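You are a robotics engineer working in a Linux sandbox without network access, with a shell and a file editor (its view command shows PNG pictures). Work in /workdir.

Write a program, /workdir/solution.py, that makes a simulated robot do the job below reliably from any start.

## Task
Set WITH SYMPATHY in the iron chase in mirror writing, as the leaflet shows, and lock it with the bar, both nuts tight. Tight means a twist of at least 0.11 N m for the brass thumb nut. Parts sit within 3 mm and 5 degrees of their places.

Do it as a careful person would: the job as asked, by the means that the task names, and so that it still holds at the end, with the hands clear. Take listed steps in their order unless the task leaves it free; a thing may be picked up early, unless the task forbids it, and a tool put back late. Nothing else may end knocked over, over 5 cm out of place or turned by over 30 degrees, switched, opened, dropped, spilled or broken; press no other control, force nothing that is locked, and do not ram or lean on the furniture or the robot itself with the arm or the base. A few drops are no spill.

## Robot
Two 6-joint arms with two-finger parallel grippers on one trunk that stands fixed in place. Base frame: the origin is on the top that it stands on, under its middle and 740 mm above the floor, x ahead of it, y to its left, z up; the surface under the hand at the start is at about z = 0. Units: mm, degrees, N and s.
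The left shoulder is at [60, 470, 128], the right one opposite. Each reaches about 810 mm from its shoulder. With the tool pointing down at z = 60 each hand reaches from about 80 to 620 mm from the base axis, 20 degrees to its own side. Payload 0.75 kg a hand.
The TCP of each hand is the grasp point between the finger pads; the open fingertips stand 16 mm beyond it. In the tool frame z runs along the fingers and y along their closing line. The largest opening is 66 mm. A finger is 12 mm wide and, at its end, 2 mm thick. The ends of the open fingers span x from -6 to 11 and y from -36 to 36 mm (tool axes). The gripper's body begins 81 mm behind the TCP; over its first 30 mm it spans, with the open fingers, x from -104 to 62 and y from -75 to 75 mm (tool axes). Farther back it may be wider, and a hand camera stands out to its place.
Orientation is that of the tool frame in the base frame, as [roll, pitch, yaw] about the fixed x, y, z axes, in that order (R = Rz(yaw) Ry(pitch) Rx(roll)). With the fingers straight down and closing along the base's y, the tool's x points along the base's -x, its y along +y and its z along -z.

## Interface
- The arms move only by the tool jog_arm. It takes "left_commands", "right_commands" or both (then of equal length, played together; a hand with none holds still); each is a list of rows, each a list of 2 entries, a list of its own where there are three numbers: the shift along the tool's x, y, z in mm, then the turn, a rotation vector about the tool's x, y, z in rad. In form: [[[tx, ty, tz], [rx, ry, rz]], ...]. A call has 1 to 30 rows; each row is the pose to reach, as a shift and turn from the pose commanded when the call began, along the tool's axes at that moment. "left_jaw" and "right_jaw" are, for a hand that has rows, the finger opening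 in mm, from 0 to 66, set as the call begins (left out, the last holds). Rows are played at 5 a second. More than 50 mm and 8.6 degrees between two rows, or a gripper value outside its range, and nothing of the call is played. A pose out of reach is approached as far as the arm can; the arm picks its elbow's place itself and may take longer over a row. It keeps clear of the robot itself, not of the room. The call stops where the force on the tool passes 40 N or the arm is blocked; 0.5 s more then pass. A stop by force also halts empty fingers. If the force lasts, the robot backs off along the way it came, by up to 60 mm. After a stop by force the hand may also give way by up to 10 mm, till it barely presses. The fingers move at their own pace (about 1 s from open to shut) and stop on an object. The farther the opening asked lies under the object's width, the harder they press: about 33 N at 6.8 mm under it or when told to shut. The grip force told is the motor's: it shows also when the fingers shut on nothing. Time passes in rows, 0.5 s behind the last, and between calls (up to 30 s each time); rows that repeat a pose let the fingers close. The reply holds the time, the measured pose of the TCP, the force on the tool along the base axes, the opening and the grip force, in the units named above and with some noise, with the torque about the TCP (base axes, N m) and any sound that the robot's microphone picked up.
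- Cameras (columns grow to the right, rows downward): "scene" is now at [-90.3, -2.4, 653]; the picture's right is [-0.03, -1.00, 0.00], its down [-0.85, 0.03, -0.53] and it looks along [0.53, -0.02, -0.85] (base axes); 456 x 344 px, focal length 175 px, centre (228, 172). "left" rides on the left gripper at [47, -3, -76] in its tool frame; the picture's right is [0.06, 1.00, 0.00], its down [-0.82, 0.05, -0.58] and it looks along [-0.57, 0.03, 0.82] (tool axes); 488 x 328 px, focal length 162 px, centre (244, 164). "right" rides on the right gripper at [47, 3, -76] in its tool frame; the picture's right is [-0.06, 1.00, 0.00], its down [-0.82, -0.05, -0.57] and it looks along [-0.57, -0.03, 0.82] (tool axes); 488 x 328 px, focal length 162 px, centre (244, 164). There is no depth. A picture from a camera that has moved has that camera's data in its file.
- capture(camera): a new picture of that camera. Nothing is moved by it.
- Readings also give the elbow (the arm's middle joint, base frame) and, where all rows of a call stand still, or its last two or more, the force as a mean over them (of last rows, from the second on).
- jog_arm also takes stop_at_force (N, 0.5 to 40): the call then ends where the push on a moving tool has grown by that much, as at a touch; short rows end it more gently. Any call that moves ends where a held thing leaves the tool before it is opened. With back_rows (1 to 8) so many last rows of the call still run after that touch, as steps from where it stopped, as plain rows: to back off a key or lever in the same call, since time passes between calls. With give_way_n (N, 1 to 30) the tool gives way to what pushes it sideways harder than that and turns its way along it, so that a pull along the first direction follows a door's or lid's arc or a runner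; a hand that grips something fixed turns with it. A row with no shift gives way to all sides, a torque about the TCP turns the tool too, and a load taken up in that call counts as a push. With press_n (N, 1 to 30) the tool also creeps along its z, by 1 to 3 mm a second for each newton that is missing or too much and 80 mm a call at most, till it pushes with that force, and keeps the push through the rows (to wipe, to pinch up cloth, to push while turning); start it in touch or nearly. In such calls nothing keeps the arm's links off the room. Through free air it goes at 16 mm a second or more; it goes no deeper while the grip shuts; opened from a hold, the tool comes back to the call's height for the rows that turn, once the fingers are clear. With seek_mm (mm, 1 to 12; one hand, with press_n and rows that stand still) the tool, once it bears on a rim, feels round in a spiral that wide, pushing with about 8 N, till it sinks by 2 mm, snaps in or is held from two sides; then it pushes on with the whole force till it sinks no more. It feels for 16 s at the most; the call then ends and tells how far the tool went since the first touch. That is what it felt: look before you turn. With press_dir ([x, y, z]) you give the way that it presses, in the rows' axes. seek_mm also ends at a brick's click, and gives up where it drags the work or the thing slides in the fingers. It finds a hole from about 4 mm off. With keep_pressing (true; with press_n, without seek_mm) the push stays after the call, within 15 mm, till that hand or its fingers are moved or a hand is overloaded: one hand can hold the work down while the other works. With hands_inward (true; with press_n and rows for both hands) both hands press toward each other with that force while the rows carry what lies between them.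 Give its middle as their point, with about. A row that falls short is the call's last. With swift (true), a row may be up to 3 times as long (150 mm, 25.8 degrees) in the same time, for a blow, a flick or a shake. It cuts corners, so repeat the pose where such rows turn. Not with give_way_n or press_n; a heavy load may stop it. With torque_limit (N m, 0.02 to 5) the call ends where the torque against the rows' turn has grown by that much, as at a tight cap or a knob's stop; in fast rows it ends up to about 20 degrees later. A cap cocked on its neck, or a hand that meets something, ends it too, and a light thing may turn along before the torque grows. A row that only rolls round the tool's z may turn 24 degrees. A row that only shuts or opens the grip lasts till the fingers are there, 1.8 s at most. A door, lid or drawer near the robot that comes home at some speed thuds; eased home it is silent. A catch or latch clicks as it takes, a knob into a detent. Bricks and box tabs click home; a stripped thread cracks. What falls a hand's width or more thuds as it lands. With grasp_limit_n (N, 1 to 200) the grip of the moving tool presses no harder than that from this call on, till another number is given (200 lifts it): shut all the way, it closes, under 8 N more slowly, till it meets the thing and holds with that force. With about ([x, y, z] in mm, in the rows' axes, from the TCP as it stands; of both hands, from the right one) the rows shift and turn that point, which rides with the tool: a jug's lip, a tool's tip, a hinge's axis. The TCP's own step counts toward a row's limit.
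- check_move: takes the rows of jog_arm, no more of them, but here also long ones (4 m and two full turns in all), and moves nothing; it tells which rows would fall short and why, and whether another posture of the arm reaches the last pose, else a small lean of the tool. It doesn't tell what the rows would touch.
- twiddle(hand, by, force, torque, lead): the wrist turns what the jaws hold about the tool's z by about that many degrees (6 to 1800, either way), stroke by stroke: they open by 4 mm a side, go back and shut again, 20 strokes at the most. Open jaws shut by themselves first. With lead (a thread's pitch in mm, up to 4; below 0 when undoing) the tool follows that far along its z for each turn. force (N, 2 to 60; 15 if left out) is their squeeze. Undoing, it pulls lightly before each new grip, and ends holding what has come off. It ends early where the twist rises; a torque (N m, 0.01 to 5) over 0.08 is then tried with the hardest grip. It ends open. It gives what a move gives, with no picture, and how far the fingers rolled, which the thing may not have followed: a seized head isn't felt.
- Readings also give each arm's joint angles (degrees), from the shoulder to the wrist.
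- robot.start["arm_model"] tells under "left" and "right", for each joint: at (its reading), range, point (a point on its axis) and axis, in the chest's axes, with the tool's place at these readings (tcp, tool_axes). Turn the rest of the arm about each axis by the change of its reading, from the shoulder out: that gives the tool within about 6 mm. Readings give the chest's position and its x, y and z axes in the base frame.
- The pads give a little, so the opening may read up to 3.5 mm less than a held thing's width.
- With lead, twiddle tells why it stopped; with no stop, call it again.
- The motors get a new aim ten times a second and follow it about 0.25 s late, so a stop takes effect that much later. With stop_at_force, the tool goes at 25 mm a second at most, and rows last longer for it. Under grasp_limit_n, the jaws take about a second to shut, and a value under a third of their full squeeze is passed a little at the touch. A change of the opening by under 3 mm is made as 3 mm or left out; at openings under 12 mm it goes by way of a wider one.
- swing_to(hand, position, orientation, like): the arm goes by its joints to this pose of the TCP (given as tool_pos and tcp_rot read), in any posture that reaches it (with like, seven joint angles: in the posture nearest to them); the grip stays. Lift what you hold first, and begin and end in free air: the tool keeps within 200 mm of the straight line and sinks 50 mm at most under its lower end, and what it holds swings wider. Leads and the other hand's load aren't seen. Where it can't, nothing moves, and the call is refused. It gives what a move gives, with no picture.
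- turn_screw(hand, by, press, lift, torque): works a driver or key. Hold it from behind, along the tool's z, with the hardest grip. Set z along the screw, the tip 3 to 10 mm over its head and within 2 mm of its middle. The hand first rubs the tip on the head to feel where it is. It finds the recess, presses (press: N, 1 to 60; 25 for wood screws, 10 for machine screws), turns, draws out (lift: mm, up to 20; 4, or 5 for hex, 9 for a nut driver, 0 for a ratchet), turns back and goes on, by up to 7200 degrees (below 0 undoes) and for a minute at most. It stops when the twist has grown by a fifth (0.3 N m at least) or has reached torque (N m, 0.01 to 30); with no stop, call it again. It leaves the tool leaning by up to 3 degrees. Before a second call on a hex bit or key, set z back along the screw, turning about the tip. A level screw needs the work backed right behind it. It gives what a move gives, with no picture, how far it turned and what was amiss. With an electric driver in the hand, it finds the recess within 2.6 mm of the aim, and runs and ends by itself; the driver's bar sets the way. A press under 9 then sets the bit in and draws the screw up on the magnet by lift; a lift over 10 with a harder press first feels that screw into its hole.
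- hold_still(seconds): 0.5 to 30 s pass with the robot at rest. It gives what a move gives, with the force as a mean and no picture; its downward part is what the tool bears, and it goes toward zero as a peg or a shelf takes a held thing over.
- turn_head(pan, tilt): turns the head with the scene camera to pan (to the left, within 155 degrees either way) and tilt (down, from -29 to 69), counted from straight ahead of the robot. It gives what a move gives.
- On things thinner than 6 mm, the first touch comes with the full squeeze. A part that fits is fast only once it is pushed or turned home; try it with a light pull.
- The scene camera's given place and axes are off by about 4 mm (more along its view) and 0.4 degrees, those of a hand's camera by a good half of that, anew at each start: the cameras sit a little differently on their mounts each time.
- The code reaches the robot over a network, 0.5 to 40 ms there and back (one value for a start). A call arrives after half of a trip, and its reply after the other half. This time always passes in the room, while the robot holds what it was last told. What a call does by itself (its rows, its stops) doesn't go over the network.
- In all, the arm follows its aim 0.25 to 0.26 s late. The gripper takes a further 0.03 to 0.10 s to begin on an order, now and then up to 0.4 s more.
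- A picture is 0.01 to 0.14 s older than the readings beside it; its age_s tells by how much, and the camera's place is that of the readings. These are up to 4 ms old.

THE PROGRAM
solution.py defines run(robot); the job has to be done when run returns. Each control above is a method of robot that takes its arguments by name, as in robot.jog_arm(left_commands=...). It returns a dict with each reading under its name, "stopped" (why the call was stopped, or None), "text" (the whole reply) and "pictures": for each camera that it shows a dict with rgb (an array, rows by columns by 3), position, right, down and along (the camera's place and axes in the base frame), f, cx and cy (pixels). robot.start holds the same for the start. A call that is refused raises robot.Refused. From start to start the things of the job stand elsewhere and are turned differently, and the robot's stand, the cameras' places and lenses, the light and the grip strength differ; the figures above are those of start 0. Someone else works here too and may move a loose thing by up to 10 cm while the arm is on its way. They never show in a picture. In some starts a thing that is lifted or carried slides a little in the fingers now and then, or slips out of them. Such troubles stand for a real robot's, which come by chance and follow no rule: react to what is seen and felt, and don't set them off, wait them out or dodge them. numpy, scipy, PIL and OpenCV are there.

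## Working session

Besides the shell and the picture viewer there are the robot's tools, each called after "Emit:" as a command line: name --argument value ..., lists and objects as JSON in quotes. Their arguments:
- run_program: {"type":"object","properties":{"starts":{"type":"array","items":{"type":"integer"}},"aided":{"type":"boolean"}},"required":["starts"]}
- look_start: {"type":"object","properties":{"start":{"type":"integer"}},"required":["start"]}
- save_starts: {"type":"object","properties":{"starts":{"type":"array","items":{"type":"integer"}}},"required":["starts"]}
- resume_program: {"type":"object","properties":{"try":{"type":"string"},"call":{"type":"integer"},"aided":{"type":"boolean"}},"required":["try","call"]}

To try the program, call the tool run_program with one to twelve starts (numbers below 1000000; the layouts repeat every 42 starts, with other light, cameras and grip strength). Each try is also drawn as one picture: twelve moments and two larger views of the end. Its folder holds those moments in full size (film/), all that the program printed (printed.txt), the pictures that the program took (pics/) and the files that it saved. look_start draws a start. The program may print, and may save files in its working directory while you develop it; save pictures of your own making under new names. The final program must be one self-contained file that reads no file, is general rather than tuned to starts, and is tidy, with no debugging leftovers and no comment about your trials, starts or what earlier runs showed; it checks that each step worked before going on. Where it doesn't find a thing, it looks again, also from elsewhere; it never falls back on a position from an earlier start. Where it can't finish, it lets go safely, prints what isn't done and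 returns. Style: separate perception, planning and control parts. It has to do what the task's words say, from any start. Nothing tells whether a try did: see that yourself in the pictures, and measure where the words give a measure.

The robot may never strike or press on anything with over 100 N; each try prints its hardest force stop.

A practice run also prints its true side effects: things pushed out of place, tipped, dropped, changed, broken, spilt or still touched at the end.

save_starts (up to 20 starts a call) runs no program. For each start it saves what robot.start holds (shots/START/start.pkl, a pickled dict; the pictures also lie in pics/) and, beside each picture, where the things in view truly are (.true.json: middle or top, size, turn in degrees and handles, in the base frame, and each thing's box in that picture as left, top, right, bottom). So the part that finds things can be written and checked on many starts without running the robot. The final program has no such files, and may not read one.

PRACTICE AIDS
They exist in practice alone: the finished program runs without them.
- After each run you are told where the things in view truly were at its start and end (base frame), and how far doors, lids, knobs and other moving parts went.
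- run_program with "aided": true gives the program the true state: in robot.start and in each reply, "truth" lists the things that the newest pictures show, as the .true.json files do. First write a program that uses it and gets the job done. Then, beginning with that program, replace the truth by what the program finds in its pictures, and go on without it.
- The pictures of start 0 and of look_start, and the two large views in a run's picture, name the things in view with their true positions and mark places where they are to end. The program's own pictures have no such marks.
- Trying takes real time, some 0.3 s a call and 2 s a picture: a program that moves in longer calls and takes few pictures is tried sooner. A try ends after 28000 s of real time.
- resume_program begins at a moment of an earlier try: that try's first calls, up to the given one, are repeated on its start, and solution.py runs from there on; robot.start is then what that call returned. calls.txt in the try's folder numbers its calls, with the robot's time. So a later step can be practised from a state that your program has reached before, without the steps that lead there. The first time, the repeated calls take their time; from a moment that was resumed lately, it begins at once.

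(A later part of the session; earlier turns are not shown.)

View /workdir/tmp/o.png

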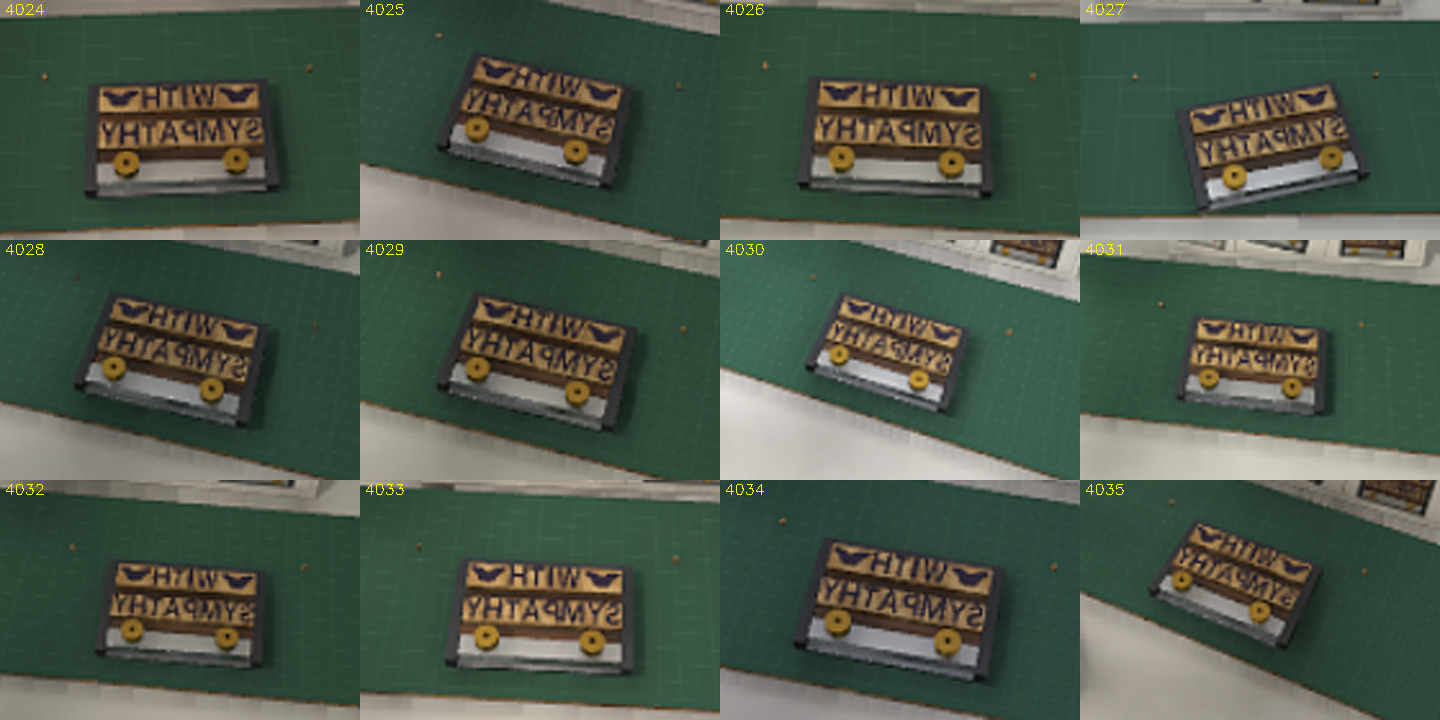

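Emit:
run_program --starts '[4036,4037,4038,4039,4040,4041,4042,4043,4044]'

```text
start 4036: the program ran to its end; ended at 1047 s after 849 calls; force stops 0; side effects: none; picture: runs/056_start4036/film.png
truly, at the start (base frame, mm): iron chase middle [297.0, 135.0, 26.0], turned -90.0 degrees; butterfly block middle [151.0, 33.0, 12.0], turned 23.0 degrees; letter w block middle [281.0, 415.0, 23.0], turned -39.0 degrees; letter i block middle [292.0, -54.0, 23.0], turned -98.0 degrees; letter t block middle [218.0, 402.0, 23.0], turned 124.0 degrees; letter h block middle [184.0, -184.0, 17.0], turned -87.0 degrees; butterfly block middle [300.0, 521.0, 23.0], turned -143.0 degrees; letter s block middle [221.0, 271.0, 23.0], turned -62.0 degrees; letter y block middle [475.0, -127.0, 23.0], turned -45.0 degrees; letter m block middle [434.0, 390.0, 23.0], turned 120.0 degrees; letter p block middle [221.0, -91.0, 23.0], turned 19.0 degrees; letter a block middle [181.0, 531.0, 12.0], turned -73.0 degrees; letter t block middle [342.0, -140.0, 23.0], turned 19.0 degrees; letter h block middle [163.0, 318.0, 11.0], turned -76.0 degrees; letter y block middle [162.0, -71.0, 12.0], turned -88.0 degrees; spacing strip middle [444.0, 462.0, 18.0], turned -165.0 degrees
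truly, at the end (base frame, mm): iron chase middle [298.0, 135.0, 26.0], turned -90.0 degrees; butterfly block middle [335.0, 198.0, 29.0], turned -90.0 degrees; letter w block middle [335.0, 107.0, 29.0], turned -90.0 degrees; letter i block middle [335.0, 128.0, 29.0], turned -90.0 degrees; letter t block middle [335.0, 143.0, 29.0], turned -90.0 degrees; letter h block middle [335.0, 164.0, 29.0], turned -90.0 degrees; butterfly block middle [335.0, 71.0, 29.0], turned -90.0 degrees; letter s block middle [291.0, 58.0, 29.0], turned -90.0 degrees; letter y block middle [291.0, 77.0, 29.0], turned -90.0 degrees; letter m block middle [291.0, 101.0, 29.0], turned -90.0 degrees; letter p block middle [291.0, 125.0, 29.0], turned -90.0 degrees; letter a block middle [291.0, 146.0, 29.0], turned -90.0 degrees; letter t block middle [291.0, 167.0, 29.0], turned -90.0 degrees; letter h block middle [291.0, 188.0, 29.0], turned -90.0 degrees; letter y block middle [291.0, 209.0, 29.0], turned -90.0 degrees; spacing strip middle [313.0, 134.0, 24.0], turned -90.0 degrees
Trying again: the fingers did not get round a part.
A nut is tightened to 0.31 N m.
A nut is tightened to 0.24 N m.
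Set and locked.

start 4037: the program ran to its end; ended at 1049 s after 821 calls; force stops 0; side effects: none; picture: runs/056_start4037/film.png
truly, at the start (base frame, mm): iron chase middle [298.0, 35.0, 26.0], turned -90.0 degrees; butterfly block middle [184.0, 94.0, 18.0], turned -42.0 degrees; letter w block middle [245.0, 324.0, 23.0], turned -91.0 degrees; letter i block middle [324.0, -173.0, 23.0], turned -8.0 degrees; letter t block middle [286.0, 233.0, 23.0], turned 60.0 degrees; letter h block middle [219.0, -357.0, 23.0], turned 133.0 degrees; butterfly block middle [166.0, 374.0, 12.0], turned 100.0 degrees; letter s block middle [230.0, 213.0, 23.0], turned 127.0 degrees; letter y block middle [337.0, -353.0, 23.0], turned 32.0 degrees; letter m block middle [348.0, 262.0, 23.0], turned -11.0 degrees; letter p block middle [187.0, -171.0, 18.0], turned 126.0 degrees; letter a block middle [279.0, 417.0, 23.0], turned 142.0 degrees; letter t block middle [430.0, -221.0, 23.0], turned 35.0 degrees; letter h block middle [235.0, 275.0, 23.0], turned -38.0 degrees; letter y block middle [177.0, -296.0, 12.0], turned -147.0 degrees; spacing strip middle [373.0, 389.0, 18.0], turned 101.0 degrees
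truly, at the end (base frame, mm): iron chase middle [298.0, 33.0, 26.0], turned -90.0 degrees; butterfly block middle [336.0, -30.0, 29.0], turned -90.0 degrees; letter w block middle [336.0, 6.0, 29.0], turned -90.0 degrees; letter i block middle [336.0, 27.0, 29.0], turned -90.0 degrees; letter t block middle [336.0, 42.0, 29.0], turned -90.0 degrees; letter h block middle [292.0, 87.0, 29.0], turned -90.0 degrees; butterfly block middle [336.0, 97.0, 29.0], turned -90.0 degrees; letter s block middle [292.0, -44.0, 29.0], turned -90.0 degrees; letter y block middle [292.0, -24.0, 29.0], turned -90.0 degrees; letter m block middle [292.0, 0.0, 29.0], turned -90.0 degrees; letter p block middle [292.0, 24.0, 29.0], turned -90.0 degrees; letter a block middle [292.0, 45.0, 29.0], turned -90.0 degrees; letter t block middle [292.0, 66.0, 29.0], turned -90.0 degrees; letter h block middle [336.0, 63.0, 29.0], turned -90.0 degrees; letter y block middle [291.0, 108.0, 29.0], turned -90.0 degrees; spacing strip middle [314.0, 33.0, 24.0], turned -90.0 degrees
Trying again: the I was not where it had been seen.
A nut is tightened to 0.23 N m.
A nut is tightened to 0.24 N m.
Set and locked.

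start 4038: the program ran to its end; ended at 1126 s after 951 calls; force stops 0; side effects: none; picture: runs/056_start4038/film.png
truly, at the start (base frame, mm): iron chase middle [297.0, 85.0, 26.0], turned -90.0 degrees; butterfly block middle [183.0, -139.0, 16.0], turned -90.0 degrees; letter w block middle [157.0, 372.0, 12.0], turned -148.0 degrees; letter i block middle [454.0, -97.0, 23.0], turned -9.0 degrees; letter t block middle [344.0, 258.0, 23.0], turned -26.0 degrees; letter h block middle [256.0, -313.0, 23.0], turned -160.0 degrees; butterfly block middle [198.0, 512.0, 12.0], turned -13.0 degrees; letter s block middle [372.0, 329.0, 23.0], turned 167.0 degrees; letter y block middle [440.0, -194.0, 23.0], turned 44.0 degrees; letter m block middle [291.0, 286.0, 23.0], turned 55.0 degrees; letter p block middle [171.0, -74.0, 12.0], turned -176.0 degrees; letter a block middle [306.0, 504.0, 12.0], turned 20.0 degrees; letter t block middle [323.0, -283.0, 23.0], turned -146.0 degrees; letter h block middle [170.0, 209.0, 11.0], turned -129.0 degrees; letter y block middle [168.0, -288.0, 11.0], turned 44.0 degrees; spacing strip middle [455.0, 389.0, 18.0], turned 65.0 degrees
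truly, at the end (base frame, mm): iron chase middle [298.0, 85.0, 26.0], turned -90.0 degrees; butterfly block middle [335.0, 21.0, 29.0], turned -90.0 degrees; letter w block middle [335.0, 58.0, 29.0], turned -90.0 degrees; letter i block middle [335.0, 78.0, 29.0], turned 90.0 degrees; letter t block middle [335.0, 94.0, 29.0], turned -90.0 degrees; letter h block middle [335.0, 114.0, 29.0], turned -90.0 degrees; butterfly block middle [335.0, 148.0, 29.0], turned -90.0 degrees; letter s block middle [291.0, 8.0, 29.0], turned -90.0 degrees; letter y block middle [291.0, 27.0, 29.0], turned -90.0 degrees; letter m block middle [291.0, 51.0, 29.0], turned -90.0 degrees; letter p block middle [291.0, 75.0, 29.0], turned -90.0 degrees; letter a block middle [291.0, 96.0, 29.0], turned -90.0 degrees; letter t block middle [291.0, 117.0, 29.0], turned -90.0 degrees; letter h block middle [291.0, 138.0, 29.0], turned -90.0 degrees; letter y block middle [291.0, 160.0, 29.0], turned -90.0 degrees; spacing strip middle [313.0, 84.0, 24.0], turned 90.0 degrees
A nut is tightened to 0.24 N m.
A nut is tightened to 0.24 N m.
Set and locked.

start 4039: the program ran to its end; ended at 1235 s after 1191 calls; force stops 0; side effects: none; picture: runs/056_start4039/film.png
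truly, at the start (base frame, mm): iron chase middle [297.0, 135.0, 26.0], turned -90.0 degrees; butterfly block middle [157.0, -108.0, 12.0], turned -42.0 degrees; letter w block middle [188.0, 438.0, 19.0], turned -130.0 degrees; letter i block middle [471.0, 132.0, 23.0], turned 26.0 degrees; letter t block middle [432.0, 299.0, 23.0], turned -29.0 degrees; letter h block middle [172.0, 7.0, 11.0], turned 25.0 degrees; butterfly block middle [303.0, 555.0, 12.0], turned -10.0 degrees; letter s block middle [273.0, 268.0, 23.0], turned 158.0 degrees; letter y block middle [441.0, -96.0, 23.0], turned -23.0 degrees; letter m block middle [206.0, 331.0, 23.0], turned 6.0 degrees; letter p block middle [210.0, -294.0, 10.0], turned 104.0 degrees; letter a block middle [202.0, 522.0, 23.0], turned 149.0 degrees; letter t block middle [427.0, -198.0, 23.0], turned -37.0 degrees; letter h block middle [170.0, 212.0, 15.0], turned 87.0 degrees; letter y block middle [274.0, -195.0, 23.0], turned -62.0 degrees; spacing strip middle [443.0, 384.0, 18.0], turned 175.0 degrees
truly, at the end (base frame, mm): iron chase middle [297.0, 135.0, 26.0], turned -90.0 degrees; butterfly block middle [335.0, 198.0, 29.0], turned -90.0 degrees; letter w block middle [334.0, 108.0, 29.0], turned -90.0 degrees; letter i block middle [335.0, 128.0, 29.0], turned -90.0 degrees; letter t block middle [335.0, 144.0, 29.0], turned -90.0 degrees; letter h block middle [291.0, 188.0, 29.0], turned -90.0 degrees; butterfly block middle [334.0, 71.0, 29.0], turned -90.0 degrees; letter s block middle [290.0, 58.0, 29.0], turned -90.0 degrees; letter y block middle [291.0, 210.0, 29.0], turned -90.0 degrees; letter m block middle [290.0, 102.0, 29.0], turned -90.0 degrees; letter p block middle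 [291.0, 125.0, 29.0], turned -90.0 degrees; letter a block middle [291.0, 147.0, 29.0], turned -90.0 degrees; letter t block middle [291.0, 168.0, 29.0], turned -90.0 degrees; letter h block middle [335.0, 164.0, 29.0], turned -90.0 degrees; letter y block middle [290.0, 78.0, 29.0], turned -90.0 degrees; spacing strip middle [313.0, 135.0, 24.0], turned -90.0 degrees
Trying again: right arm stopped in row 5 (right hand): the held thing left the tool.
A nut is tightened to 0.26 N m.
A nut is tightened to 0.28 N m.
Set and locked.

start 4040: the program ran to its end; ended at 1084 s after 858 calls; force stops 0; side effects: none; picture: runs/056_start4040/film.png
truly, at the start (base frame, mm): iron chase middle [298.0, -15.0, 26.0], turned -90.0 degrees; butterfly block middle [163.0, -304.0, 12.0], turned -131.0 degrees; letter w block middle [143.0, 292.0, 12.0], turned 3.0 degrees; letter i block middle [466.0, -181.0, 23.0], turned -157.0 degrees; letter t block middle [306.0, 130.0, 23.0], turned 114.0 degrees; letter h block middle [261.0, -159.0, 23.0], turned -18.0 degrees; butterfly block middle [302.0, 379.0, 23.0], turned -66.0 degrees; letter s block middle [205.0, 202.0, 23.0], turned -122.0 degrees; letter y block middle [349.0, -298.0, 23.0], turned 90.0 degrees; letter m block middle [302.0, 255.0, 23.0], turned 27.0 degrees; letter p block middle [174.0, -28.0, 10.0], turned -1.0 degrees; letter a block middle [174.0, 314.0, 12.0], turned -88.0 degrees; letter t block middle [421.0, -236.0, 23.0], turned 180.0 degrees; letter h block middle [279.0, 190.0, 23.0], turned 157.0 degrees; letter y block middle [277.0, -298.0, 23.0], turned -37.0 degrees; spacing strip middle [427.0, 280.0, 18.0], turned -29.0 degrees
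truly, at the end (base frame, mm): iron chase middle [298.0, -16.0, 26.0], turned -90.0 degrees; butterfly block middle [335.0, -80.0, 29.0], turned -90.0 degrees; letter w block middle [335.0, -43.0, 29.0], turned -90.0 degrees; letter i block middle [335.0, -22.0, 29.0], turned -90.0 degrees; letter t block middle [291.0, 17.0, 29.0], turned -90.0 degrees; letter h block middle [291.0, 37.0, 29.0], turned -90.0 degrees; butterfly block middle [335.0, 47.0, 29.0], turned -90.0 degrees; letter s block middle [291.0, -93.0, 29.0], turned -90.0 degrees; letter y block middle [291.0, -74.0, 29.0], turned -90.0 degrees; letter m block middle [291.0, -49.0, 29.0], turned -90.0 degrees; letter p block middle [291.0, -26.0, 29.0], turned -90.0 degrees; letter a block middle [291.0, -4.0, 29.0], turned -90.0 degrees; letter t block middle [335.0, -7.0, 29.0], turned -90.0 degrees; letter h block middle [335.0, 14.0, 29.0], turned -90.0 degrees; letter y block middle [291.0, 59.0, 29.0], turned -90.0 degrees; spacing strip middle [269.0, -17.0, 24.0], turned 90.0 degrees
Trying again: the P was not where it had been seen.
A nut is tightened to 0.26 N m.
A nut is tightened to 0.27 N m.
Set and locked.

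start 4041: the program ran to its end; ended at 1010 s after 885 calls; force stops 0; side effects: none; picture: runs/056_start4041/film.png
truly, at the start (base frame, mm): iron chase middle [298.0, -15.0, 26.0], turned -90.0 degrees; butterfly block middle [251.0, -408.0, 23.0], turned 58.0 degrees; letter w block middle [171.0, 281.0, 12.0], turned -128.0 degrees; letter i block middle [286.0, -208.0, 23.0], turned -14.0 degrees; letter t block middle [172.0, 120.0, 15.0], turned 65.0 degrees; letter h block middle [248.0, -171.0, 23.0], turned 10.0 degrees; butterfly block middle [186.0, 358.0, 19.0], turned 156.0 degrees; letter s block middle [301.0, 254.0, 23.0], turned -35.0 degrees; letter y block middle [338.0, -306.0, 23.0], turned 7.0 degrees; letter m block middle [287.0, 175.0, 23.0], turned -2.0 degrees; letter p block middle [183.0, -408.0, 12.0], turned -28.0 degrees; letter a block middle [262.0, 375.0, 23.0], turned 93.0 degrees; letter t block middle [497.0, -257.0, 17.0], turned -68.0 degrees; letter h block middle [241.0, 242.0, 23.0], turned -128.0 degrees; letter y block middle [206.0, -291.0, 23.0], turned 30.0 degrees; spacing strip middle [388.0, 375.0, 18.0], turned 171.0 degrees
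truly, at the end (base frame, mm): iron chase middle [297.0, -15.0, 26.0], turned -90.0 degrees; butterfly block middle [335.0, -80.0, 29.0], turned -90.0 degrees; letter w block middle [335.0, -43.0, 29.0], turned -90.0 degrees; letter i block middle [335.0, -22.0, 29.0], turned -90.0 degrees; letter t block middle [291.0, 17.0, 29.0], turned -90.0 degrees; letter h block middle [291.0, 37.0, 29.0], turned -90.0 degrees; butterfly block middle [335.0, 48.0, 29.0], turned -90.0 degrees; letter s block middle [291.0, -93.0, 29.0], turned -90.0 degrees; letter y block middle [290.0, -73.0, 29.0], turned -90.0 degrees; letter m block middle [291.0, -49.0, 29.0], turned -90.0 degrees; letter p block middle [291.0, -26.0, 29.0], turned -90.0 degrees; letter a block middle [291.0, -4.0, 29.0], turned -90.0 degrees; letter t block middle [335.0, -7.0, 29.0], turned -90.0 degrees; letter h block middle [335.0, 14.0, 29.0], turned -90.0 degrees; letter y block middle [291.0, 59.0, 29.0], turned -90.0 degrees; spacing strip middle [269.0, -16.0, 24.0], turned -90.0 degrees
Trying again: the grip on the I failed.
Trying again: the I was not where it had been seen.
A nut is tightened to 0.24 N m.
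A nut is tightened to 0.27 N m.
Set and locked.

start 4042: the program ran to its end; ended at 1035 s after 840 calls; force stops 0; side effects: none; picture: runs/056_start4042/film.png
truly, at the start (base frame, mm): iron chase middle [297.0, 35.0, 26.0], turned -90.0 degrees; butterfly block middle [184.0, -175.0, 18.0], turned 129.0 degrees; letter w block middle [323.0, 469.0, 12.0], turned -116.0 degrees; letter i block middle [315.0, -120.0, 23.0], turned -84.0 degrees; letter t block middle [295.0, 307.0, 23.0], turned 153.0 degrees; letter h block middle [183.0, -338.0, 16.0], turned 89.0 degrees; butterfly block middle [310.0, 360.0, 23.0], turned -159.0 degrees; letter s block middle [245.0, 190.0, 23.0], turned -90.0 degrees; letter y block middle [299.0, -335.0, 23.0], turned -30.0 degrees; letter m block middle [395.0, 171.0, 23.0], turned 22.0 degrees; letter p block middle [187.0, -102.0, 18.0], turned -115.0 degrees; letter a block middle [244.0, 428.0, 23.0], turned -50.0 degrees; letter t block middle [343.0, -214.0, 23.0], turned -71.0 degrees; letter h block middle [333.0, 256.0, 23.0], turned 7.0 degrees; letter y block middle [250.0, -180.0, 23.0], turned -107.0 degrees; spacing strip middle [422.0, 333.0, 18.0], turned 132.0 degrees
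truly, at the end (base frame, mm): iron chase middle [298.0, 35.0, 26.0], turned -90.0 degrees; butterfly block middle [335.0, 99.0, 29.0], turned -90.0 degrees; letter w block middle [335.0, 8.0, 29.0], turned -90.0 degrees; letter i block middle [335.0, 29.0, 29.0], turned -90.0 degrees; letter t block middle [335.0, 44.0, 29.0], turned -90.0 degrees; letter h block middle [291.0, 88.0, 29.0], turned 90.0 degrees; butterfly block middle [335.0, -29.0, 29.0], turned -90.0 degrees; letter s block middle [291.0, -42.0, 29.0], turned -90.0 degrees; letter y block middle [291.0, -22.0, 29.0], turned -90.0 degrees; letter m block middle [291.0, 2.0, 29.0], turned -90.0 degrees; letter p block middle [291.0, 25.0, 29.0], turned -90.0 degrees; letter a block middle [291.0, 47.0, 29.0], turned -90.0 degrees; letter t block middle [291.0, 68.0, 29.0], turned -90.0 degrees; letter h block middle [335.0, 65.0, 29.0], turned -90.0 degrees; letter y block middle [291.0, 110.0, 29.0], turned -90.0 degrees; spacing strip middle [313.0, 35.0, 24.0], turned -90.0 degrees
Trying again: the grip on the A failed.
Trying again: the A was not where it had been seen.
Trying again: the H could not be read.
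A nut is tightened to 0.23 N m.
A nut is tightened to 0.24 N m.
Set and locked.

start 4043: the program ran to its end; ended at 1119 s after 883 calls; force stops 0; side effects: none; picture: runs/056_start4043/film.png
truly, at the start (base frame, mm): iron chase middle [297.0, 135.0, 26.0], turned -90.0 degrees; butterfly block middle [178.0, -136.0, 12.0], turned 94.0 degrees; letter w block middle [245.0, 424.0, 23.0], turned -91.0 degrees; letter i block middle [359.0, -78.0, 23.0], turned 70.0 degrees; letter t block middle [245.0, 336.0, 23.0], turned 13.0 degrees; letter h block middle [172.0, 109.0, 12.0], turned 38.0 degrees; butterfly block middle [190.0, 553.0, 12.0], turned -3.0 degrees; letter s block middle [205.0, 307.0, 23.0], turned -16.0 degrees; letter y block middle [470.0, -186.0, 23.0], turned 16.0 degrees; letter m block middle [376.0, 269.0, 23.0], turned -52.0 degrees; letter p block middle [211.0, -251.0, 23.0], turned 123.0 degrees; letter a block middle [246.0, 560.0, 12.0], turned -171.0 degrees; letter t block middle [419.0, -155.0, 23.0], turned -9.0 degrees; letter h block middle [315.0, 350.0, 23.0], turned 14.0 degrees; letter y block middle [269.0, -179.0, 23.0], turned 6.0 degrees; spacing strip middle [415.0, 463.0, 18.0], turned -109.0 degrees
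truly, at the end (base frame, mm): iron chase middle [298.0, 134.0, 26.0], turned -90.0 degrees; butterfly block middle [335.0, 196.0, 29.0], turned -90.0 degrees; letter w block middle [335.0, 107.0, 29.0], turned -90.0 degrees; letter i block middle [335.0, 127.0, 29.0], turned 90.0 degrees; letter t block middle [335.0, 143.0, 29.0], turned -90.0 degrees; letter h block middle [291.0, 188.0, 29.0], turned -90.0 degrees; butterfly block middle [335.0, 70.0, 29.0], turned -90.0 degrees; letter s block middle [291.0, 57.0, 29.0], turned -90.0 degrees; letter y block middle [291.0, 209.0, 29.0], turned -90.0 degrees; letter m block middle [291.0, 100.0, 29.0], turned -90.0 degrees; letter p block middle [291.0, 124.0, 29.0], turned -91.0 degrees; letter a block middle [291.0, 146.0, 29.0], turned -90.0 degrees; letter t block middle [291.0, 167.0, 29.0], turned -90.0 degrees; letter h block middle [335.0, 163.0, 29.0], turned -90.0 degrees; letter y block middle [291.0, 76.0, 29.0], turned -90.0 degrees; spacing strip middle [313.0, 133.0, 24.0], turned -90.0 degrees
Trying again: the P met something on its way.
Trying again: the H met something on its way.
A nut is tightened to 0.27 N m.
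A nut is tightened to 0.25 N m.
Set and locked.

start 4044: the program ran to its end; ended at 1092 s after 849 calls; force stops 0; side effects: none; picture: runs/056_start4044/film.png
truly, at the start (base frame, mm): iron chase middle [298.0, 35.0, 26.0], turned -90.0 degrees; butterfly block middle [182.0, 1.0, 18.0], turned -37.0 degrees; letter w block middle [284.0, 327.0, 23.0], turned -4.0 degrees; letter i block middle [450.0, 56.0, 23.0], turned 161.0 degrees; letter t block middle [410.0, 177.0, 23.0], turned 34.0 degrees; letter h block middle [168.0, -220.0, 12.0], turned 107.0 degrees; butterfly block middle [269.0, 467.0, 12.0], turned 15.0 degrees; letter s block middle [327.0, 309.0, 23.0], turned -30.0 degrees; letter y block middle [419.0, -343.0, 23.0], turned -42.0 degrees; letter m block middle [168.0, 195.0, 15.0], turned -76.0 degrees; letter p block middle [183.0, -53.0, 17.0], turned 72.0 degrees; letter a block middle [170.0, 349.0, 12.0], turned 68.0 degrees; letter t block middle [435.0, -282.0, 23.0], turned 134.0 degrees; letter h block middle [215.0, 295.0, 23.0], turned -133.0 degrees; letter y block middle [217.0, -140.0, 23.0], turned 55.0 degrees; spacing strip middle [400.0, 364.0, 18.0], turned -78.0 degrees
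truly, at the end (base frame, mm): iron chase middle [297.0, 35.0, 26.0], turned -90.0 degrees; butterfly block middle [335.0, 98.0, 29.0], turned -90.0 degrees; letter w block middle [335.0, 8.0, 29.0], turned -90.0 degrees; letter i block middle [335.0, 28.0, 29.0], turned 90.0 degrees; letter t block middle [335.0, 44.0, 29.0], turned -90.0 degrees; letter h block middle [291.0, 88.0, 29.0], turned -90.0 degrees; butterfly block middle [335.0, -29.0, 29.0], turned -90.0 degrees; letter s block middle [291.0, -42.0, 29.0], turned -90.0 degrees; letter y block middle [291.0, 109.0, 29.0], turned -90.0 degrees; letter m block middle [291.0, 1.0, 29.0], turned -90.0 degrees; letter p block middle [291.0, 25.0, 29.0], turned -90.0 degrees; letter a block middle [291.0, 46.0, 29.0], turned -90.0 degrees; letter t block middle [291.0, 67.0, 29.0], turned -90.0 degrees; letter h block middle [335.0, 64.0, 29.0], turned -90.0 degrees; letter y block middle [291.0, -23.0, 29.0], turned -90.0 degrees; spacing strip middle [313.0, 34.0, 24.0], turned 90.0 degrees
A nut is tightened to 0.24 N m.
A nut is tightened to 0.25 N m.
Set and locked.
```

Emit:
run_program --starts '[4045,4046,4047,4048,4049,4050,4051,4052,4053]'

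```text
start 4045: the program ran to its end; ended at 1215 s after 963 calls; force stops 0; side effects: none; picture: runs/057_start4045/film.png
truly, at the start (base frame, mm): iron chase middle [298.0, 35.0, 26.0], turned -90.0 degrees; butterfly block middle [179.0, -154.0, 18.0], turned -57.0 degrees; letter w block middle [188.0, 310.0, 18.0], turned -174.0 degrees; letter i block middle [310.0, -151.0, 23.0], turned -96.0 degrees; letter t block middle [168.0, 200.0, 10.0], turned 143.0 degrees; letter h block middle [158.0, -232.0, 12.0], turned 60.0 degrees; butterfly block middle [181.0, 388.0, 18.0], turned -128.0 degrees; letter s block middle [301.0, 165.0, 23.0], turned -110.0 degrees; letter y block middle [467.0, -240.0, 23.0], turned 71.0 degrees; letter m block middle [306.0, 210.0, 23.0], turned -73.0 degrees; letter p block middle [251.0, -396.0, 10.0], turned 102.0 degrees; letter a block middle [249.0, 425.0, 23.0], turned -17.0 degrees; letter t block middle [312.0, -332.0, 23.0], turned -67.0 degrees; letter h block middle [176.0, 102.0, 11.0], turned 24.0 degrees; letter y block middle [187.0, -347.0, 18.0], turned 46.0 degrees; spacing strip middle [444.0, 314.0, 18.0], turned -88.0 degrees
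truly, at the end (base frame, mm): iron chase middle [297.0, 36.0, 26.0], turned -91.0 degrees; butterfly block middle [333.0, -29.0, 29.0], turned -91.0 degrees; letter w block middle [334.0, 8.0, 29.0], turned -91.0 degrees; letter i block middle [334.0, 29.0, 29.0], turned -91.0 degrees; letter t block middle [290.0, 68.0, 29.0], turned -91.0 degrees; letter h block middle [334.0, 65.0, 29.0], turned -91.0 degrees; butterfly block middle [335.0, 98.0, 29.0], turned -91.0 degrees; letter s block middle [289.0, -41.0, 29.0], turned -91.0 degrees; letter y block middle [289.0, -22.0, 29.0], turned -91.0 degrees; letter m block middle [290.0, 2.0, 29.0], turned -91.0 degrees; letter p block middle [290.0, 26.0, 29.0], turned -91.0 degrees; letter a block middle [290.0, 47.0, 29.0], turned -91.0 degrees; letter t block middle [334.0, 44.0, 29.0], turned -91.0 degrees; letter h block middle [291.0, 89.0, 29.0], turned -91.0 degrees; letter y block middle [291.0, 111.0, 29.0], turned -91.0 degrees; spacing strip middle [312.0, 35.0, 24.0], turned 89.0 degrees
Trying again: the T was not where it had been seen.
A nut is tightened to 0.24 N m.
A nut is tightened to 0.26 N m.
Set and locked.

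start 4046: the program ran to its end; ended at 1071 s after 846 calls; force stops 0; side effects: none; picture: runs/057_start4046/film.png
truly, at the start (base frame, mm): iron chase middle [298.0, 35.0, 26.0], turned -90.0 degrees; butterfly block middle [182.0, -143.0, 18.0], turned -162.0 degrees; letter w block middle [189.0, 311.0, 19.0], turned 127.0 degrees; letter i block middle [409.0, -181.0, 23.0], turned -32.0 degrees; letter t block middle [268.0, 302.0, 23.0], turned 71.0 degrees; letter h block middle [158.0, -363.0, 12.0], turned 111.0 degrees; butterfly block middle [313.0, 419.0, 23.0], turned 25.0 degrees; letter s block middle [215.0, 247.0, 23.0], turned -76.0 degrees; letter y block middle [425.0, -251.0, 23.0], turned 137.0 degrees; letter m block middle [432.0, 229.0, 23.0], turned -125.0 degrees; letter p block middle [278.0, -313.0, 23.0], turned -10.0 degrees; letter a block middle [240.0, 451.0, 17.0], turned -159.0 degrees; letter t block middle [514.0, -244.0, 10.0], turned -149.0 degrees; letter h block middle [328.0, 271.0, 23.0], turned 7.0 degrees; letter y block middle [227.0, -308.0, 23.0], turned 52.0 degrees; spacing strip middle [400.0, 378.0, 18.0], turned -94.0 degrees
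truly, at the end (base frame, mm): iron chase middle [296.0, 36.0, 26.0], turned -91.0 degrees; butterfly block middle [335.0, 98.0, 29.0], turned -91.0 degrees; letter w block middle [333.0, 8.0, 29.0], turned -91.0 degrees; letter i block middle [334.0, 29.0, 29.0], turned -91.0 degrees; letter t block middle [334.0, 44.0, 29.0], turned -91.0 degrees; letter h block middle [290.0, 89.0, 29.0], turned -91.0 degrees; butterfly block middle [333.0, -28.0, 29.0], turned -91.0 degrees; letter s block middle [288.0, -41.0, 29.0], turned -91.0 degrees; letter y block middle [289.0, -21.0, 29.0], turned -91.0 degrees; letter m block middle [289.0, 3.0, 29.0], turned -91.0 degrees; letter p block middle [289.0, 26.0, 29.0], turned -91.0 degrees; letter a block middle [290.0, 48.0, 29.0], turned -91.0 degrees; letter t block middle [290.0, 69.0, 29.0], turned -91.0 degrees; letter h block middle [334.0, 65.0, 29.0], turned -91.0 degrees; letter y block middle [291.0, 111.0, 29.0], turned -91.0 degrees; spacing strip middle [312.0, 35.0, 24.0], turned 89.0 degrees
A nut is tightened to 0.25 N m.
Trying again: left arm stopped in row 4 (left hand): the held thing left the tool.
A nut is tightened to 0.27 N m.
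Set and locked.

start 4047: the program ran to its end; ended at 1041 s after 825 calls; force stops 0; side effects: none; picture: runs/057_start4047/film.png
truly, at the start (base frame, mm): iron chase middle [297.0, 135.0, 26.0], turned -90.0 degrees; butterfly block middle [173.0, 13.0, 15.0], turned 87.0 degrees; letter w block middle [264.0, 444.0, 23.0], turned 130.0 degrees; letter i block middle [338.0, -68.0, 23.0], turned -85.0 degrees; letter t block middle [332.0, 312.0, 23.0], turned -126.0 degrees; letter h block middle [150.0, 47.0, 12.0], turned 179.0 degrees; butterfly block middle [266.0, 549.0, 19.0], turned 58.0 degrees; letter s block middle [237.0, 376.0, 23.0], turned -52.0 degrees; letter y block middle [434.0, -159.0, 23.0], turned -126.0 degrees; letter m block middle [434.0, 365.0, 23.0], turned 90.0 degrees; letter p block middle [158.0, 106.0, 12.0], turned -20.0 degrees; letter a block middle [202.0, 460.0, 23.0], turned 175.0 degrees; letter t block middle [321.0, -243.0, 23.0], turned 114.0 degrees; letter h block middle [253.0, 331.0, 23.0], turned 116.0 degrees; letter y block middle [244.0, -179.0, 23.0], turned 105.0 degrees; spacing strip middle [410.0, 517.0, 18.0], turned 176.0 degrees
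truly, at the end (base frame, mm): iron chase middle [298.0, 134.0, 26.0], turned -90.0 degrees; butterfly block middle [335.0, 198.0, 29.0], turned -90.0 degrees; letter w block middle [335.0, 107.0, 29.0], turned -90.0 degrees; letter i block middle [335.0, 128.0, 29.0], turned -90.0 degrees; letter t block middle [335.0, 143.0, 29.0], turned -90.0 degrees; letter h block middle [291.0, 187.0, 29.0], turned -90.0 degrees; butterfly block middle [335.0, 70.0, 29.0], turned -90.0 degrees; letter s block middle [291.0, 57.0, 29.0], turned -90.0 degrees; letter y block middle [291.0, 77.0, 29.0], turned -90.0 degrees; letter m block middle [291.0, 101.0, 29.0], turned -90.0 degrees; letter p block middle [291.0, 124.0, 29.0], turned -90.0 degrees; letter a block middle [291.0, 146.0, 29.0], turned -90.0 degrees; letter t block middle [291.0, 167.0, 29.0], turned -90.0 degrees; letter h block middle [335.0, 164.0, 29.0], turned -90.0 degrees; letter y block middle [291.0, 209.0, 29.0], turned -90.0 degrees; spacing strip middle [313.0, 134.0, 24.0], turned -90.0 degrees
Trying again: the P was not where it had been seen.
A nut is tightened to 0.25 N m.
A nut is tightened to 0.25 N m.
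Set and locked.

start 4048: the program ran to its end; ended at 1047 s after 854 calls; force stops 0; side effects: none; picture: runs/057_start4048/film.png
truly, at the start (base frame, mm): iron chase middle [297.0, 35.0, 26.0], turned -90.0 degrees; butterfly block middle [261.0, -382.0, 17.0], turned 3.0 degrees; letter w block middle [245.0, 324.0, 23.0], turned -91.0 degrees; letter i block middle [464.0, -63.0, 23.0], turned -135.0 degrees; letter t block middle [423.0, 280.0, 23.0], turned 82.0 degrees; letter h block middle [175.0, -311.0, 12.0], turned 104.0 degrees; butterfly block middle [298.0, 424.0, 23.0], turned -122.0 degrees; letter s block middle [202.0, 273.0, 23.0], turned -162.0 degrees; letter y block middle [368.0, -391.0, 11.0], turned -64.0 degrees; letter m block middle [317.0, 190.0, 23.0], turned -123.0 degrees; letter p block middle [157.0, 6.0, 12.0], turned 144.0 degrees; letter a block middle [211.0, 401.0, 23.0], turned -105.0 degrees; letter t block middle [315.0, -300.0, 23.0], turned 139.0 degrees; letter h block middle [327.0, 281.0, 23.0], turned -118.0 degrees; letter y block middle [214.0, -223.0, 23.0], turned 3.0 degrees; spacing strip middle [363.0, 351.0, 18.0], turned 179.0 degrees
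truly, at the end (base frame, mm): iron chase middle [297.0, 35.0, 26.0], turned -90.0 degrees; butterfly block middle [335.0, 98.0, 29.0], turned -90.0 degrees; letter w block middle [335.0, 8.0, 29.0], turned -90.0 degrees; letter i block middle [335.0, 28.0, 29.0], turned -90.0 degrees; letter t block middle [335.0, 44.0, 29.0], turned -90.0 degrees; letter h block middle [291.0, 89.0, 29.0], turned -90.0 degrees; butterfly block middle [335.0, -29.0, 29.0], turned -90.0 degrees; letter s block middle [291.0, -42.0, 29.0], turned -90.0 degrees; letter y block middle [291.0, 110.0, 29.0], turned -90.0 degrees; letter m block middle [291.0, 2.0, 29.0], turned -90.0 degrees; letter p block middle [291.0, 25.0, 29.0], turned -90.0 degrees; letter a block middle [291.0, 47.0, 29.0], turned -90.0 degrees; letter t block middle [291.0, 68.0, 29.0], turned -90.0 degrees; letter h block middle [335.0, 64.0, 29.0], turned -90.0 degrees; letter y block middle [291.0, -22.0, 29.0], turned -90.0 degrees; spacing strip middle [313.0, 35.0, 24.0], turned -90.0 degrees
Trying again: the T was not where it had been seen.
A nut is tightened to 0.25 N m.
A nut is tightened to 0.23 N m.
Set and locked.

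start 4049: the program ran to its end; ended at 957 s after 765 calls; force stops 0; side effects: none; picture: runs/057_start4049/film.png
truly, at the start (base frame, mm): iron chase middle [298.0, 235.0, 26.0], turned -90.0 degrees; butterfly block middle [165.0, 96.0, 12.0], turned 150.0 degrees; letter w block middle [212.0, 543.0, 23.0], turned 91.0 degrees; letter i block middle [293.0, 81.0, 23.0], turned -68.0 degrees; letter t block middle [352.0, 429.0, 23.0], turned 130.0 degrees; letter h block middle [247.0, 19.0, 23.0], turned -89.0 degrees; butterfly block middle [274.0, 618.0, 23.0], turned 101.0 degrees; letter s block middle [399.0, 377.0, 23.0], turned 174.0 degrees; letter y block middle [341.0, -130.0, 23.0], turned -113.0 degrees; letter m block middle [301.0, 489.0, 23.0], turned 144.0 degrees; letter p block middle [279.0, -108.0, 23.0], turned 25.0 degrees; letter a block middle [172.0, 626.0, 12.0], turned -147.0 degrees; letter t block middle [319.0, -23.0, 23.0], turned -61.0 degrees; letter h block middle [330.0, 373.0, 23.0], turned -96.0 degrees; letter y block middle [165.0, -71.0, 12.0], turned 161.0 degrees; spacing strip middle [400.0, 590.0, 18.0], turned 61.0 degrees
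truly, at the end (base frame, mm): iron chase middle [298.0, 234.0, 26.0], turned -90.0 degrees; butterfly block middle [336.0, 297.0, 29.0], turned -90.0 degrees; letter w block middle [335.0, 207.0, 29.0], turned -90.0 degrees; letter i block middle [335.0, 228.0, 29.0], turned 90.0 degrees; letter t block middle [336.0, 243.0, 29.0], turned -90.0 degrees; letter h block middle [292.0, 287.0, 29.0], turned -90.0 degrees; butterfly block middle [335.0, 170.0, 29.0], turned -90.0 degrees; letter s block middle [291.0, 157.0, 29.0], turned -90.0 degrees; letter y block middle [291.0, 177.0, 29.0], turned -90.0 degrees; letter m block middle [291.0, 201.0, 29.0], turned -90.0 degrees; letter p block middle [291.0, 224.0, 29.0], turned -90.0 degrees; letter a block middle [291.0, 246.0, 29.0], turned -90.0 degrees; letter t block middle [292.0, 267.0, 29.0], turned -90.0 degrees; letter h block middle [336.0, 264.0, 29.0], turned -90.0 degrees; letter y block middle [292.0, 309.0, 29.0], turned -90.0 degrees; spacing strip middle [313.0, 234.0, 24.0], turned 90.0 degrees
Trying again: the right arm cannot reach that far.
A nut is tightened to 0.31 N m.
A nut is tightened to 0.25 N m.
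Set and locked.

start 4050: the program ran to its end; ended at 998 s after 824 calls; force stops 0; side effects: none; picture: runs/057_start4050/film.png
truly, at the start (base frame, mm): iron chase middle [297.0, 235.0, 26.0], turned -90.0 degrees; butterfly block middle [177.0, -15.0, 12.0], turned 101.0 degrees; letter w block middle [202.0, 536.0, 23.0], turned 121.0 degrees; letter i block middle [468.0, 34.0, 23.0], turned -61.0 degrees; letter t block middle [423.0, 374.0, 23.0], turned 131.0 degrees; letter h block middle [162.0, 79.0, 12.0], turned -82.0 degrees; butterfly block middle [254.0, 596.0, 23.0], turned 128.0 degrees; letter s block middle [426.0, 494.0, 23.0], turned 81.0 degrees; letter y block middle [382.0, -157.0, 23.0], turned 91.0 degrees; letter m block middle [360.0, 473.0, 23.0], turned -40.0 degrees; letter p block middle [171.0, 151.0, 12.0], turned -30.0 degrees; letter a block middle [187.0, 592.0, 18.0], turned 124.0 degrees; letter t block middle [389.0, -27.0, 23.0], turned 116.0 degrees; letter h block middle [348.0, 379.0, 23.0], turned -155.0 degrees; letter y block middle [203.0, -157.0, 23.0], turned 82.0 degrees; spacing strip middle [438.0, 593.0, 18.0], turned -148.0 degrees
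truly, at the end (base frame, mm): iron chase middle [297.0, 234.0, 26.0], turned -90.0 degrees; butterfly block middle [335.0, 297.0, 29.0], turned -90.0 degrees; letter w block middle [335.0, 207.0, 29.0], turned -90.0 degrees; letter i block middle [335.0, 228.0, 29.0], turned -90.0 degrees; letter t block middle [335.0, 243.0, 29.0], turned -90.0 degrees; letter h block middle [291.0, 287.0, 29.0], turned -90.0 degrees; butterfly block middle [335.0, 170.0, 29.0], turned -90.0 degrees; letter s block middle [291.0, 157.0, 29.0], turned -90.0 degrees; letter y block middle [291.0, 309.0, 29.0], turned -90.0 degrees; letter m block middle [291.0, 201.0, 29.0], turned -90.0 degrees; letter p block middle [291.0, 224.0, 29.0], turned -90.0 degrees; letter a block middle [291.0, 246.0, 29.0], turned -90.0 degrees; letter t block middle [291.0, 267.0, 29.0], turned -90.0 degrees; letter h block middle [335.0, 264.0, 29.0], turned -90.0 degrees; letter y block middle [291.0, 176.0, 29.0], turned -90.0 degrees; spacing strip middle [313.0, 234.0, 24.0], turned -90.0 degrees
A nut is tightened to 0.24 N m.
A nut is tightened to 0.26 N m.
Set and locked.

start 4051: the program ran to its end; ended at 1021 s after 991 calls; force stops 0; side effects: none; picture: runs/057_start4051/film.png
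truly, at the start (base frame, mm): iron chase middle [298.0, 235.0, 26.0], turned -90.0 degrees; butterfly block middle [254.0, -64.0, 23.0], turned 103.0 degrees; letter w block middle [189.0, 498.0, 19.0], turned -48.0 degrees; letter i block middle [441.0, 193.0, 23.0], turned -96.0 degrees; letter t block middle [429.0, 501.0, 23.0], turned 140.0 degrees; letter h block middle [170.0, -133.0, 12.0], turned 150.0 degrees; butterfly block middle [148.0, 610.0, 12.0], turned 54.0 degrees; letter s block middle [180.0, 290.0, 9.0], turned 177.0 degrees; letter y block middle [429.0, -114.0, 23.0], turned -49.0 degrees; letter m block middle [398.0, 352.0, 23.0], turned -2.0 degrees; letter p block middle [164.0, 103.0, 12.0], turned -108.0 degrees; letter a block middle [283.0, 605.0, 23.0], turned 71.0 degrees; letter t block middle [320.0, -3.0, 23.0], turned -126.0 degrees; letter h block middle [269.0, 434.0, 23.0], turned -176.0 degrees; letter y block middle [230.0, -178.0, 18.0], turned 139.0 degrees; spacing strip middle [433.0, 600.0, 18.0], turned 11.0 degrees
truly, at the end (base frame, mm): iron chase middle [298.0, 235.0, 26.0], turned -90.0 degrees; butterfly block middle [335.0, 171.0, 29.0], turned -90.0 degrees; letter w block middle [335.0, 208.0, 29.0], turned -90.0 degrees; letter i block middle [335.0, 228.0, 29.0], turned -90.0 degrees; letter t block middle [335.0, 244.0, 29.0], turned -90.0 degrees; letter h block middle [291.0, 288.0, 29.0], turned -90.0 degrees; butterfly block middle [335.0, 298.0, 29.0], turned -90.0 degrees; letter s block middle [291.0, 158.0, 29.0], turned -90.0 degrees; letter y block middle [291.0, 310.0, 29.0], turned -90.0 degrees; letter m block middle [291.0, 201.0, 29.0], turned -90.0 degrees; letter p block middle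 [291.0, 225.0, 29.0], turned -90.0 degrees; letter a block middle [291.0, 246.0, 29.0], turned -90.0 degrees; letter t block middle [291.0, 267.0, 29.0], turned -90.0 degrees; letter h block middle [335.0, 264.0, 29.0], turned -90.0 degrees; letter y block middle [291.0, 177.0, 29.0], turned -90.0 degrees; spacing strip middle [313.0, 234.0, 24.0], turned 90.0 degrees
Trying again: the W has turned in the fingers.
A nut is tightened to 0.26 N m.
A nut is tightened to 0.28 N m.
Set and locked.

start 4052: the program ran to its end; ended at 1366 s after 13844 calls; force stops 0; side effects: none; picture: runs/057_start4052/film.png
truly, at the start (base frame, mm): iron chase middle [298.0, 35.0, 26.0], turned -90.0 degrees; butterfly block middle [178.0, -113.0, 17.0], turned -45.0 degrees; letter w block middle [166.0, 325.0, 15.0], turned -18.0 degrees; letter i block middle [448.0, -99.0, 23.0], turned -37.0 degrees; letter t block middle [321.0, 178.0, 23.0], turned 4.0 degrees; letter h block middle [165.0, -208.0, 12.0], turned 61.0 degrees; butterfly block middle [278.0, 386.0, 23.0], turned -171.0 degrees; letter s block middle [317.0, 306.0, 23.0], turned 43.0 degrees; letter y block middle [319.0, -347.0, 23.0], turned -81.0 degrees; letter m block middle [370.0, 237.0, 23.0], turned 16.0 degrees; letter p block middle [161.0, 26.0, 12.0], turned 154.0 degrees; letter a block middle [183.0, 455.0, 12.0], turned 8.0 degrees; letter t block middle [416.0, -235.0, 23.0], turned -123.0 degrees; letter h block middle [215.0, 193.0, 23.0], turned -54.0 degrees; letter y block middle [226.0, -341.0, 23.0], turned -153.0 degrees; spacing strip middle [473.0, 296.0, 18.0], turned 8.0 degrees
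truly, at the end (base frame, mm): iron chase middle [298.0, 35.0, 26.0], turned -90.0 degrees; butterfly block middle [335.0, 97.0, 29.0], turned -90.0 degrees; letter w block middle [335.0, 8.0, 29.0], turned -90.0 degrees; letter i block middle [335.0, 28.0, 29.0], turned 90.0 degrees; letter t block middle [335.0, 44.0, 29.0], turned -90.0 degrees; letter h block middle [165.0, -208.0, 12.0], turned 61.0 degrees; butterfly block middle [335.0, -29.0, 29.0], turned -90.0 degrees; letter s block middle [290.0, -42.0, 29.0], turned -90.0 degrees; letter y block middle [290.0, -23.0, 29.0], turned -90.0 degrees; letter m block middle [291.0, 1.0, 29.0], turned -90.0 degrees; letter p block middle [291.0, 25.0, 29.0], turned -90.0 degrees; letter a block middle [183.0, 455.0, 12.0], turned 8.0 degrees; letter t block middle [416.0, -235.0, 23.0], turned -123.0 degrees; letter h block middle [335.0, 64.0, 29.0], turned -90.0 degrees; letter y block middle [226.0, -341.0, 23.0], turned -153.0 degrees; spacing strip middle [313.0, 34.0, 24.0], turned 90.0 degrees
Trying again: the W was not where it had been seen.
Trying again: no way was found to grip a part.
Trying again: no way was found to grip a part.
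Trying again: no way was found to grip a part.
Trying again: no way was found to grip a part.
Trying again: no way was found to grip a part.
Trying again: no way was found to grip a part.
Trying again: no way was found to grip a part.
Trying again: no way was found to grip a part.
Trying again: no way was found to grip a part.
Trying again: no way was found to grip a part.
Trying again: no way was found to grip a part.
Trying again: no way was found to grip a part.
Trying again: no way was found to grip a part.
Trying again: no way was found to grip a part.
Trying again: no way was found to grip a part.
Trying again: no way was found to grip a part.
Trying again: no way was found to grip a part.
Trying again: no way was found to grip a part.
Trying again: no way was found to grip a part.
Trying again: no way was found to grip a part.
Trying again: no way was found to grip a part.
Trying again: no way was found to grip a part.
Trying again: no way was found to grip a part.
Trying again: no way was found to grip a part.
Trying again: no way was found to grip a part.
Trying again: no way was found to grip a part.
Trying again: no way was found to grip a part.
Trying again: no way was found to grip a part.
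Trying again: no way was found to grip a part.
Trying again: no way was found to grip a part.
Trying again: no way was found to grip a part.
Trying again: no way was found to grip a part.
Trying again: no way was found to grip a part.
Trying again: no way was found to grip a part.
Trying again: no way was found to grip a part.
Stopped: the A could not be set.
Not in place: A, T, H, Y, strip, bar, nut, nut

start 4053: the program ran to its end; ended at 1089 s after 892 calls; force stops 0; side effects: none; picture: runs/057_start4053/film.png
truly, at the start (base frame, mm): iron chase middle [297.0, 135.0, 26.0], turned -90.0 degrees; butterfly block middle [173.0, 140.0, 12.0], turned -92.0 degrees; letter w block middle [202.0, 425.0, 23.0], turned -108.0 degrees; letter i block middle [464.0, 199.0, 23.0], turned -51.0 degrees; letter t block middle [171.0, 248.0, 15.0], turned 89.0 degrees; letter h block middle [156.0, -254.0, 12.0], turned 69.0 degrees; butterfly block middle [242.0, 501.0, 23.0], turned -122.0 degrees; letter s block middle [289.0, 305.0, 23.0], turned 3.0 degrees; letter y block middle [463.0, -95.0, 23.0], turned 16.0 degrees; letter m block middle [290.0, 404.0, 23.0], turned 6.0 degrees; letter p block middle [224.0, -251.0, 23.0], turned 86.0 degrees; letter a block middle [181.0, 521.0, 16.0], turned 78.0 degrees; letter t block middle [438.0, -163.0, 23.0], turned -65.0 degrees; letter h block middle [245.0, 357.0, 23.0], turned -82.0 degrees; letter y block middle [182.0, -155.0, 12.0], turned -27.0 degrees; spacing strip middle [452.0, 476.0, 18.0], turned 165.0 degrees
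truly, at the end (base frame, mm): iron chase middle [297.0, 135.0, 26.0], turned -90.0 degrees; butterfly block middle [335.0, 197.0, 29.0], turned -90.0 degrees; letter w block middle [335.0, 107.0, 29.0], turned -90.0 degrees; letter i block middle [335.0, 128.0, 29.0], turned 90.0 degrees; letter t block middle [291.0, 167.0, 29.0], turned -90.0 degrees; letter h block middle [291.0, 188.0, 29.0], turned -90.0 degrees; butterfly block middle [335.0, 71.0, 29.0], turned -90.0 degrees; letter s block middle [291.0, 58.0, 29.0], turned -90.0 degrees; letter y block middle [291.0, 209.0, 29.0], turned -90.0 degrees; letter m block middle [291.0, 101.0, 29.0], turned -90.0 degrees; letter p block middle [291.0, 125.0, 29.0], turned -90.0 degrees; letter a block middle [291.0, 146.0, 29.0], turned -90.0 degrees; letter t block middle [335.0, 143.0, 29.0], turned -90.0 degrees; letter h block middle [335.0, 164.0, 29.0], turned -90.0 degrees; letter y block middle [291.0, 77.0, 29.0], turned -90.0 degrees; spacing strip middle [313.0, 134.0, 24.0], turned -90.0 degrees
Trying again: the fingers did not get round a part.
A nut is tightened to 0.30 N m.
A nut is tightened to 0.25 N m.
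Set and locked.
```

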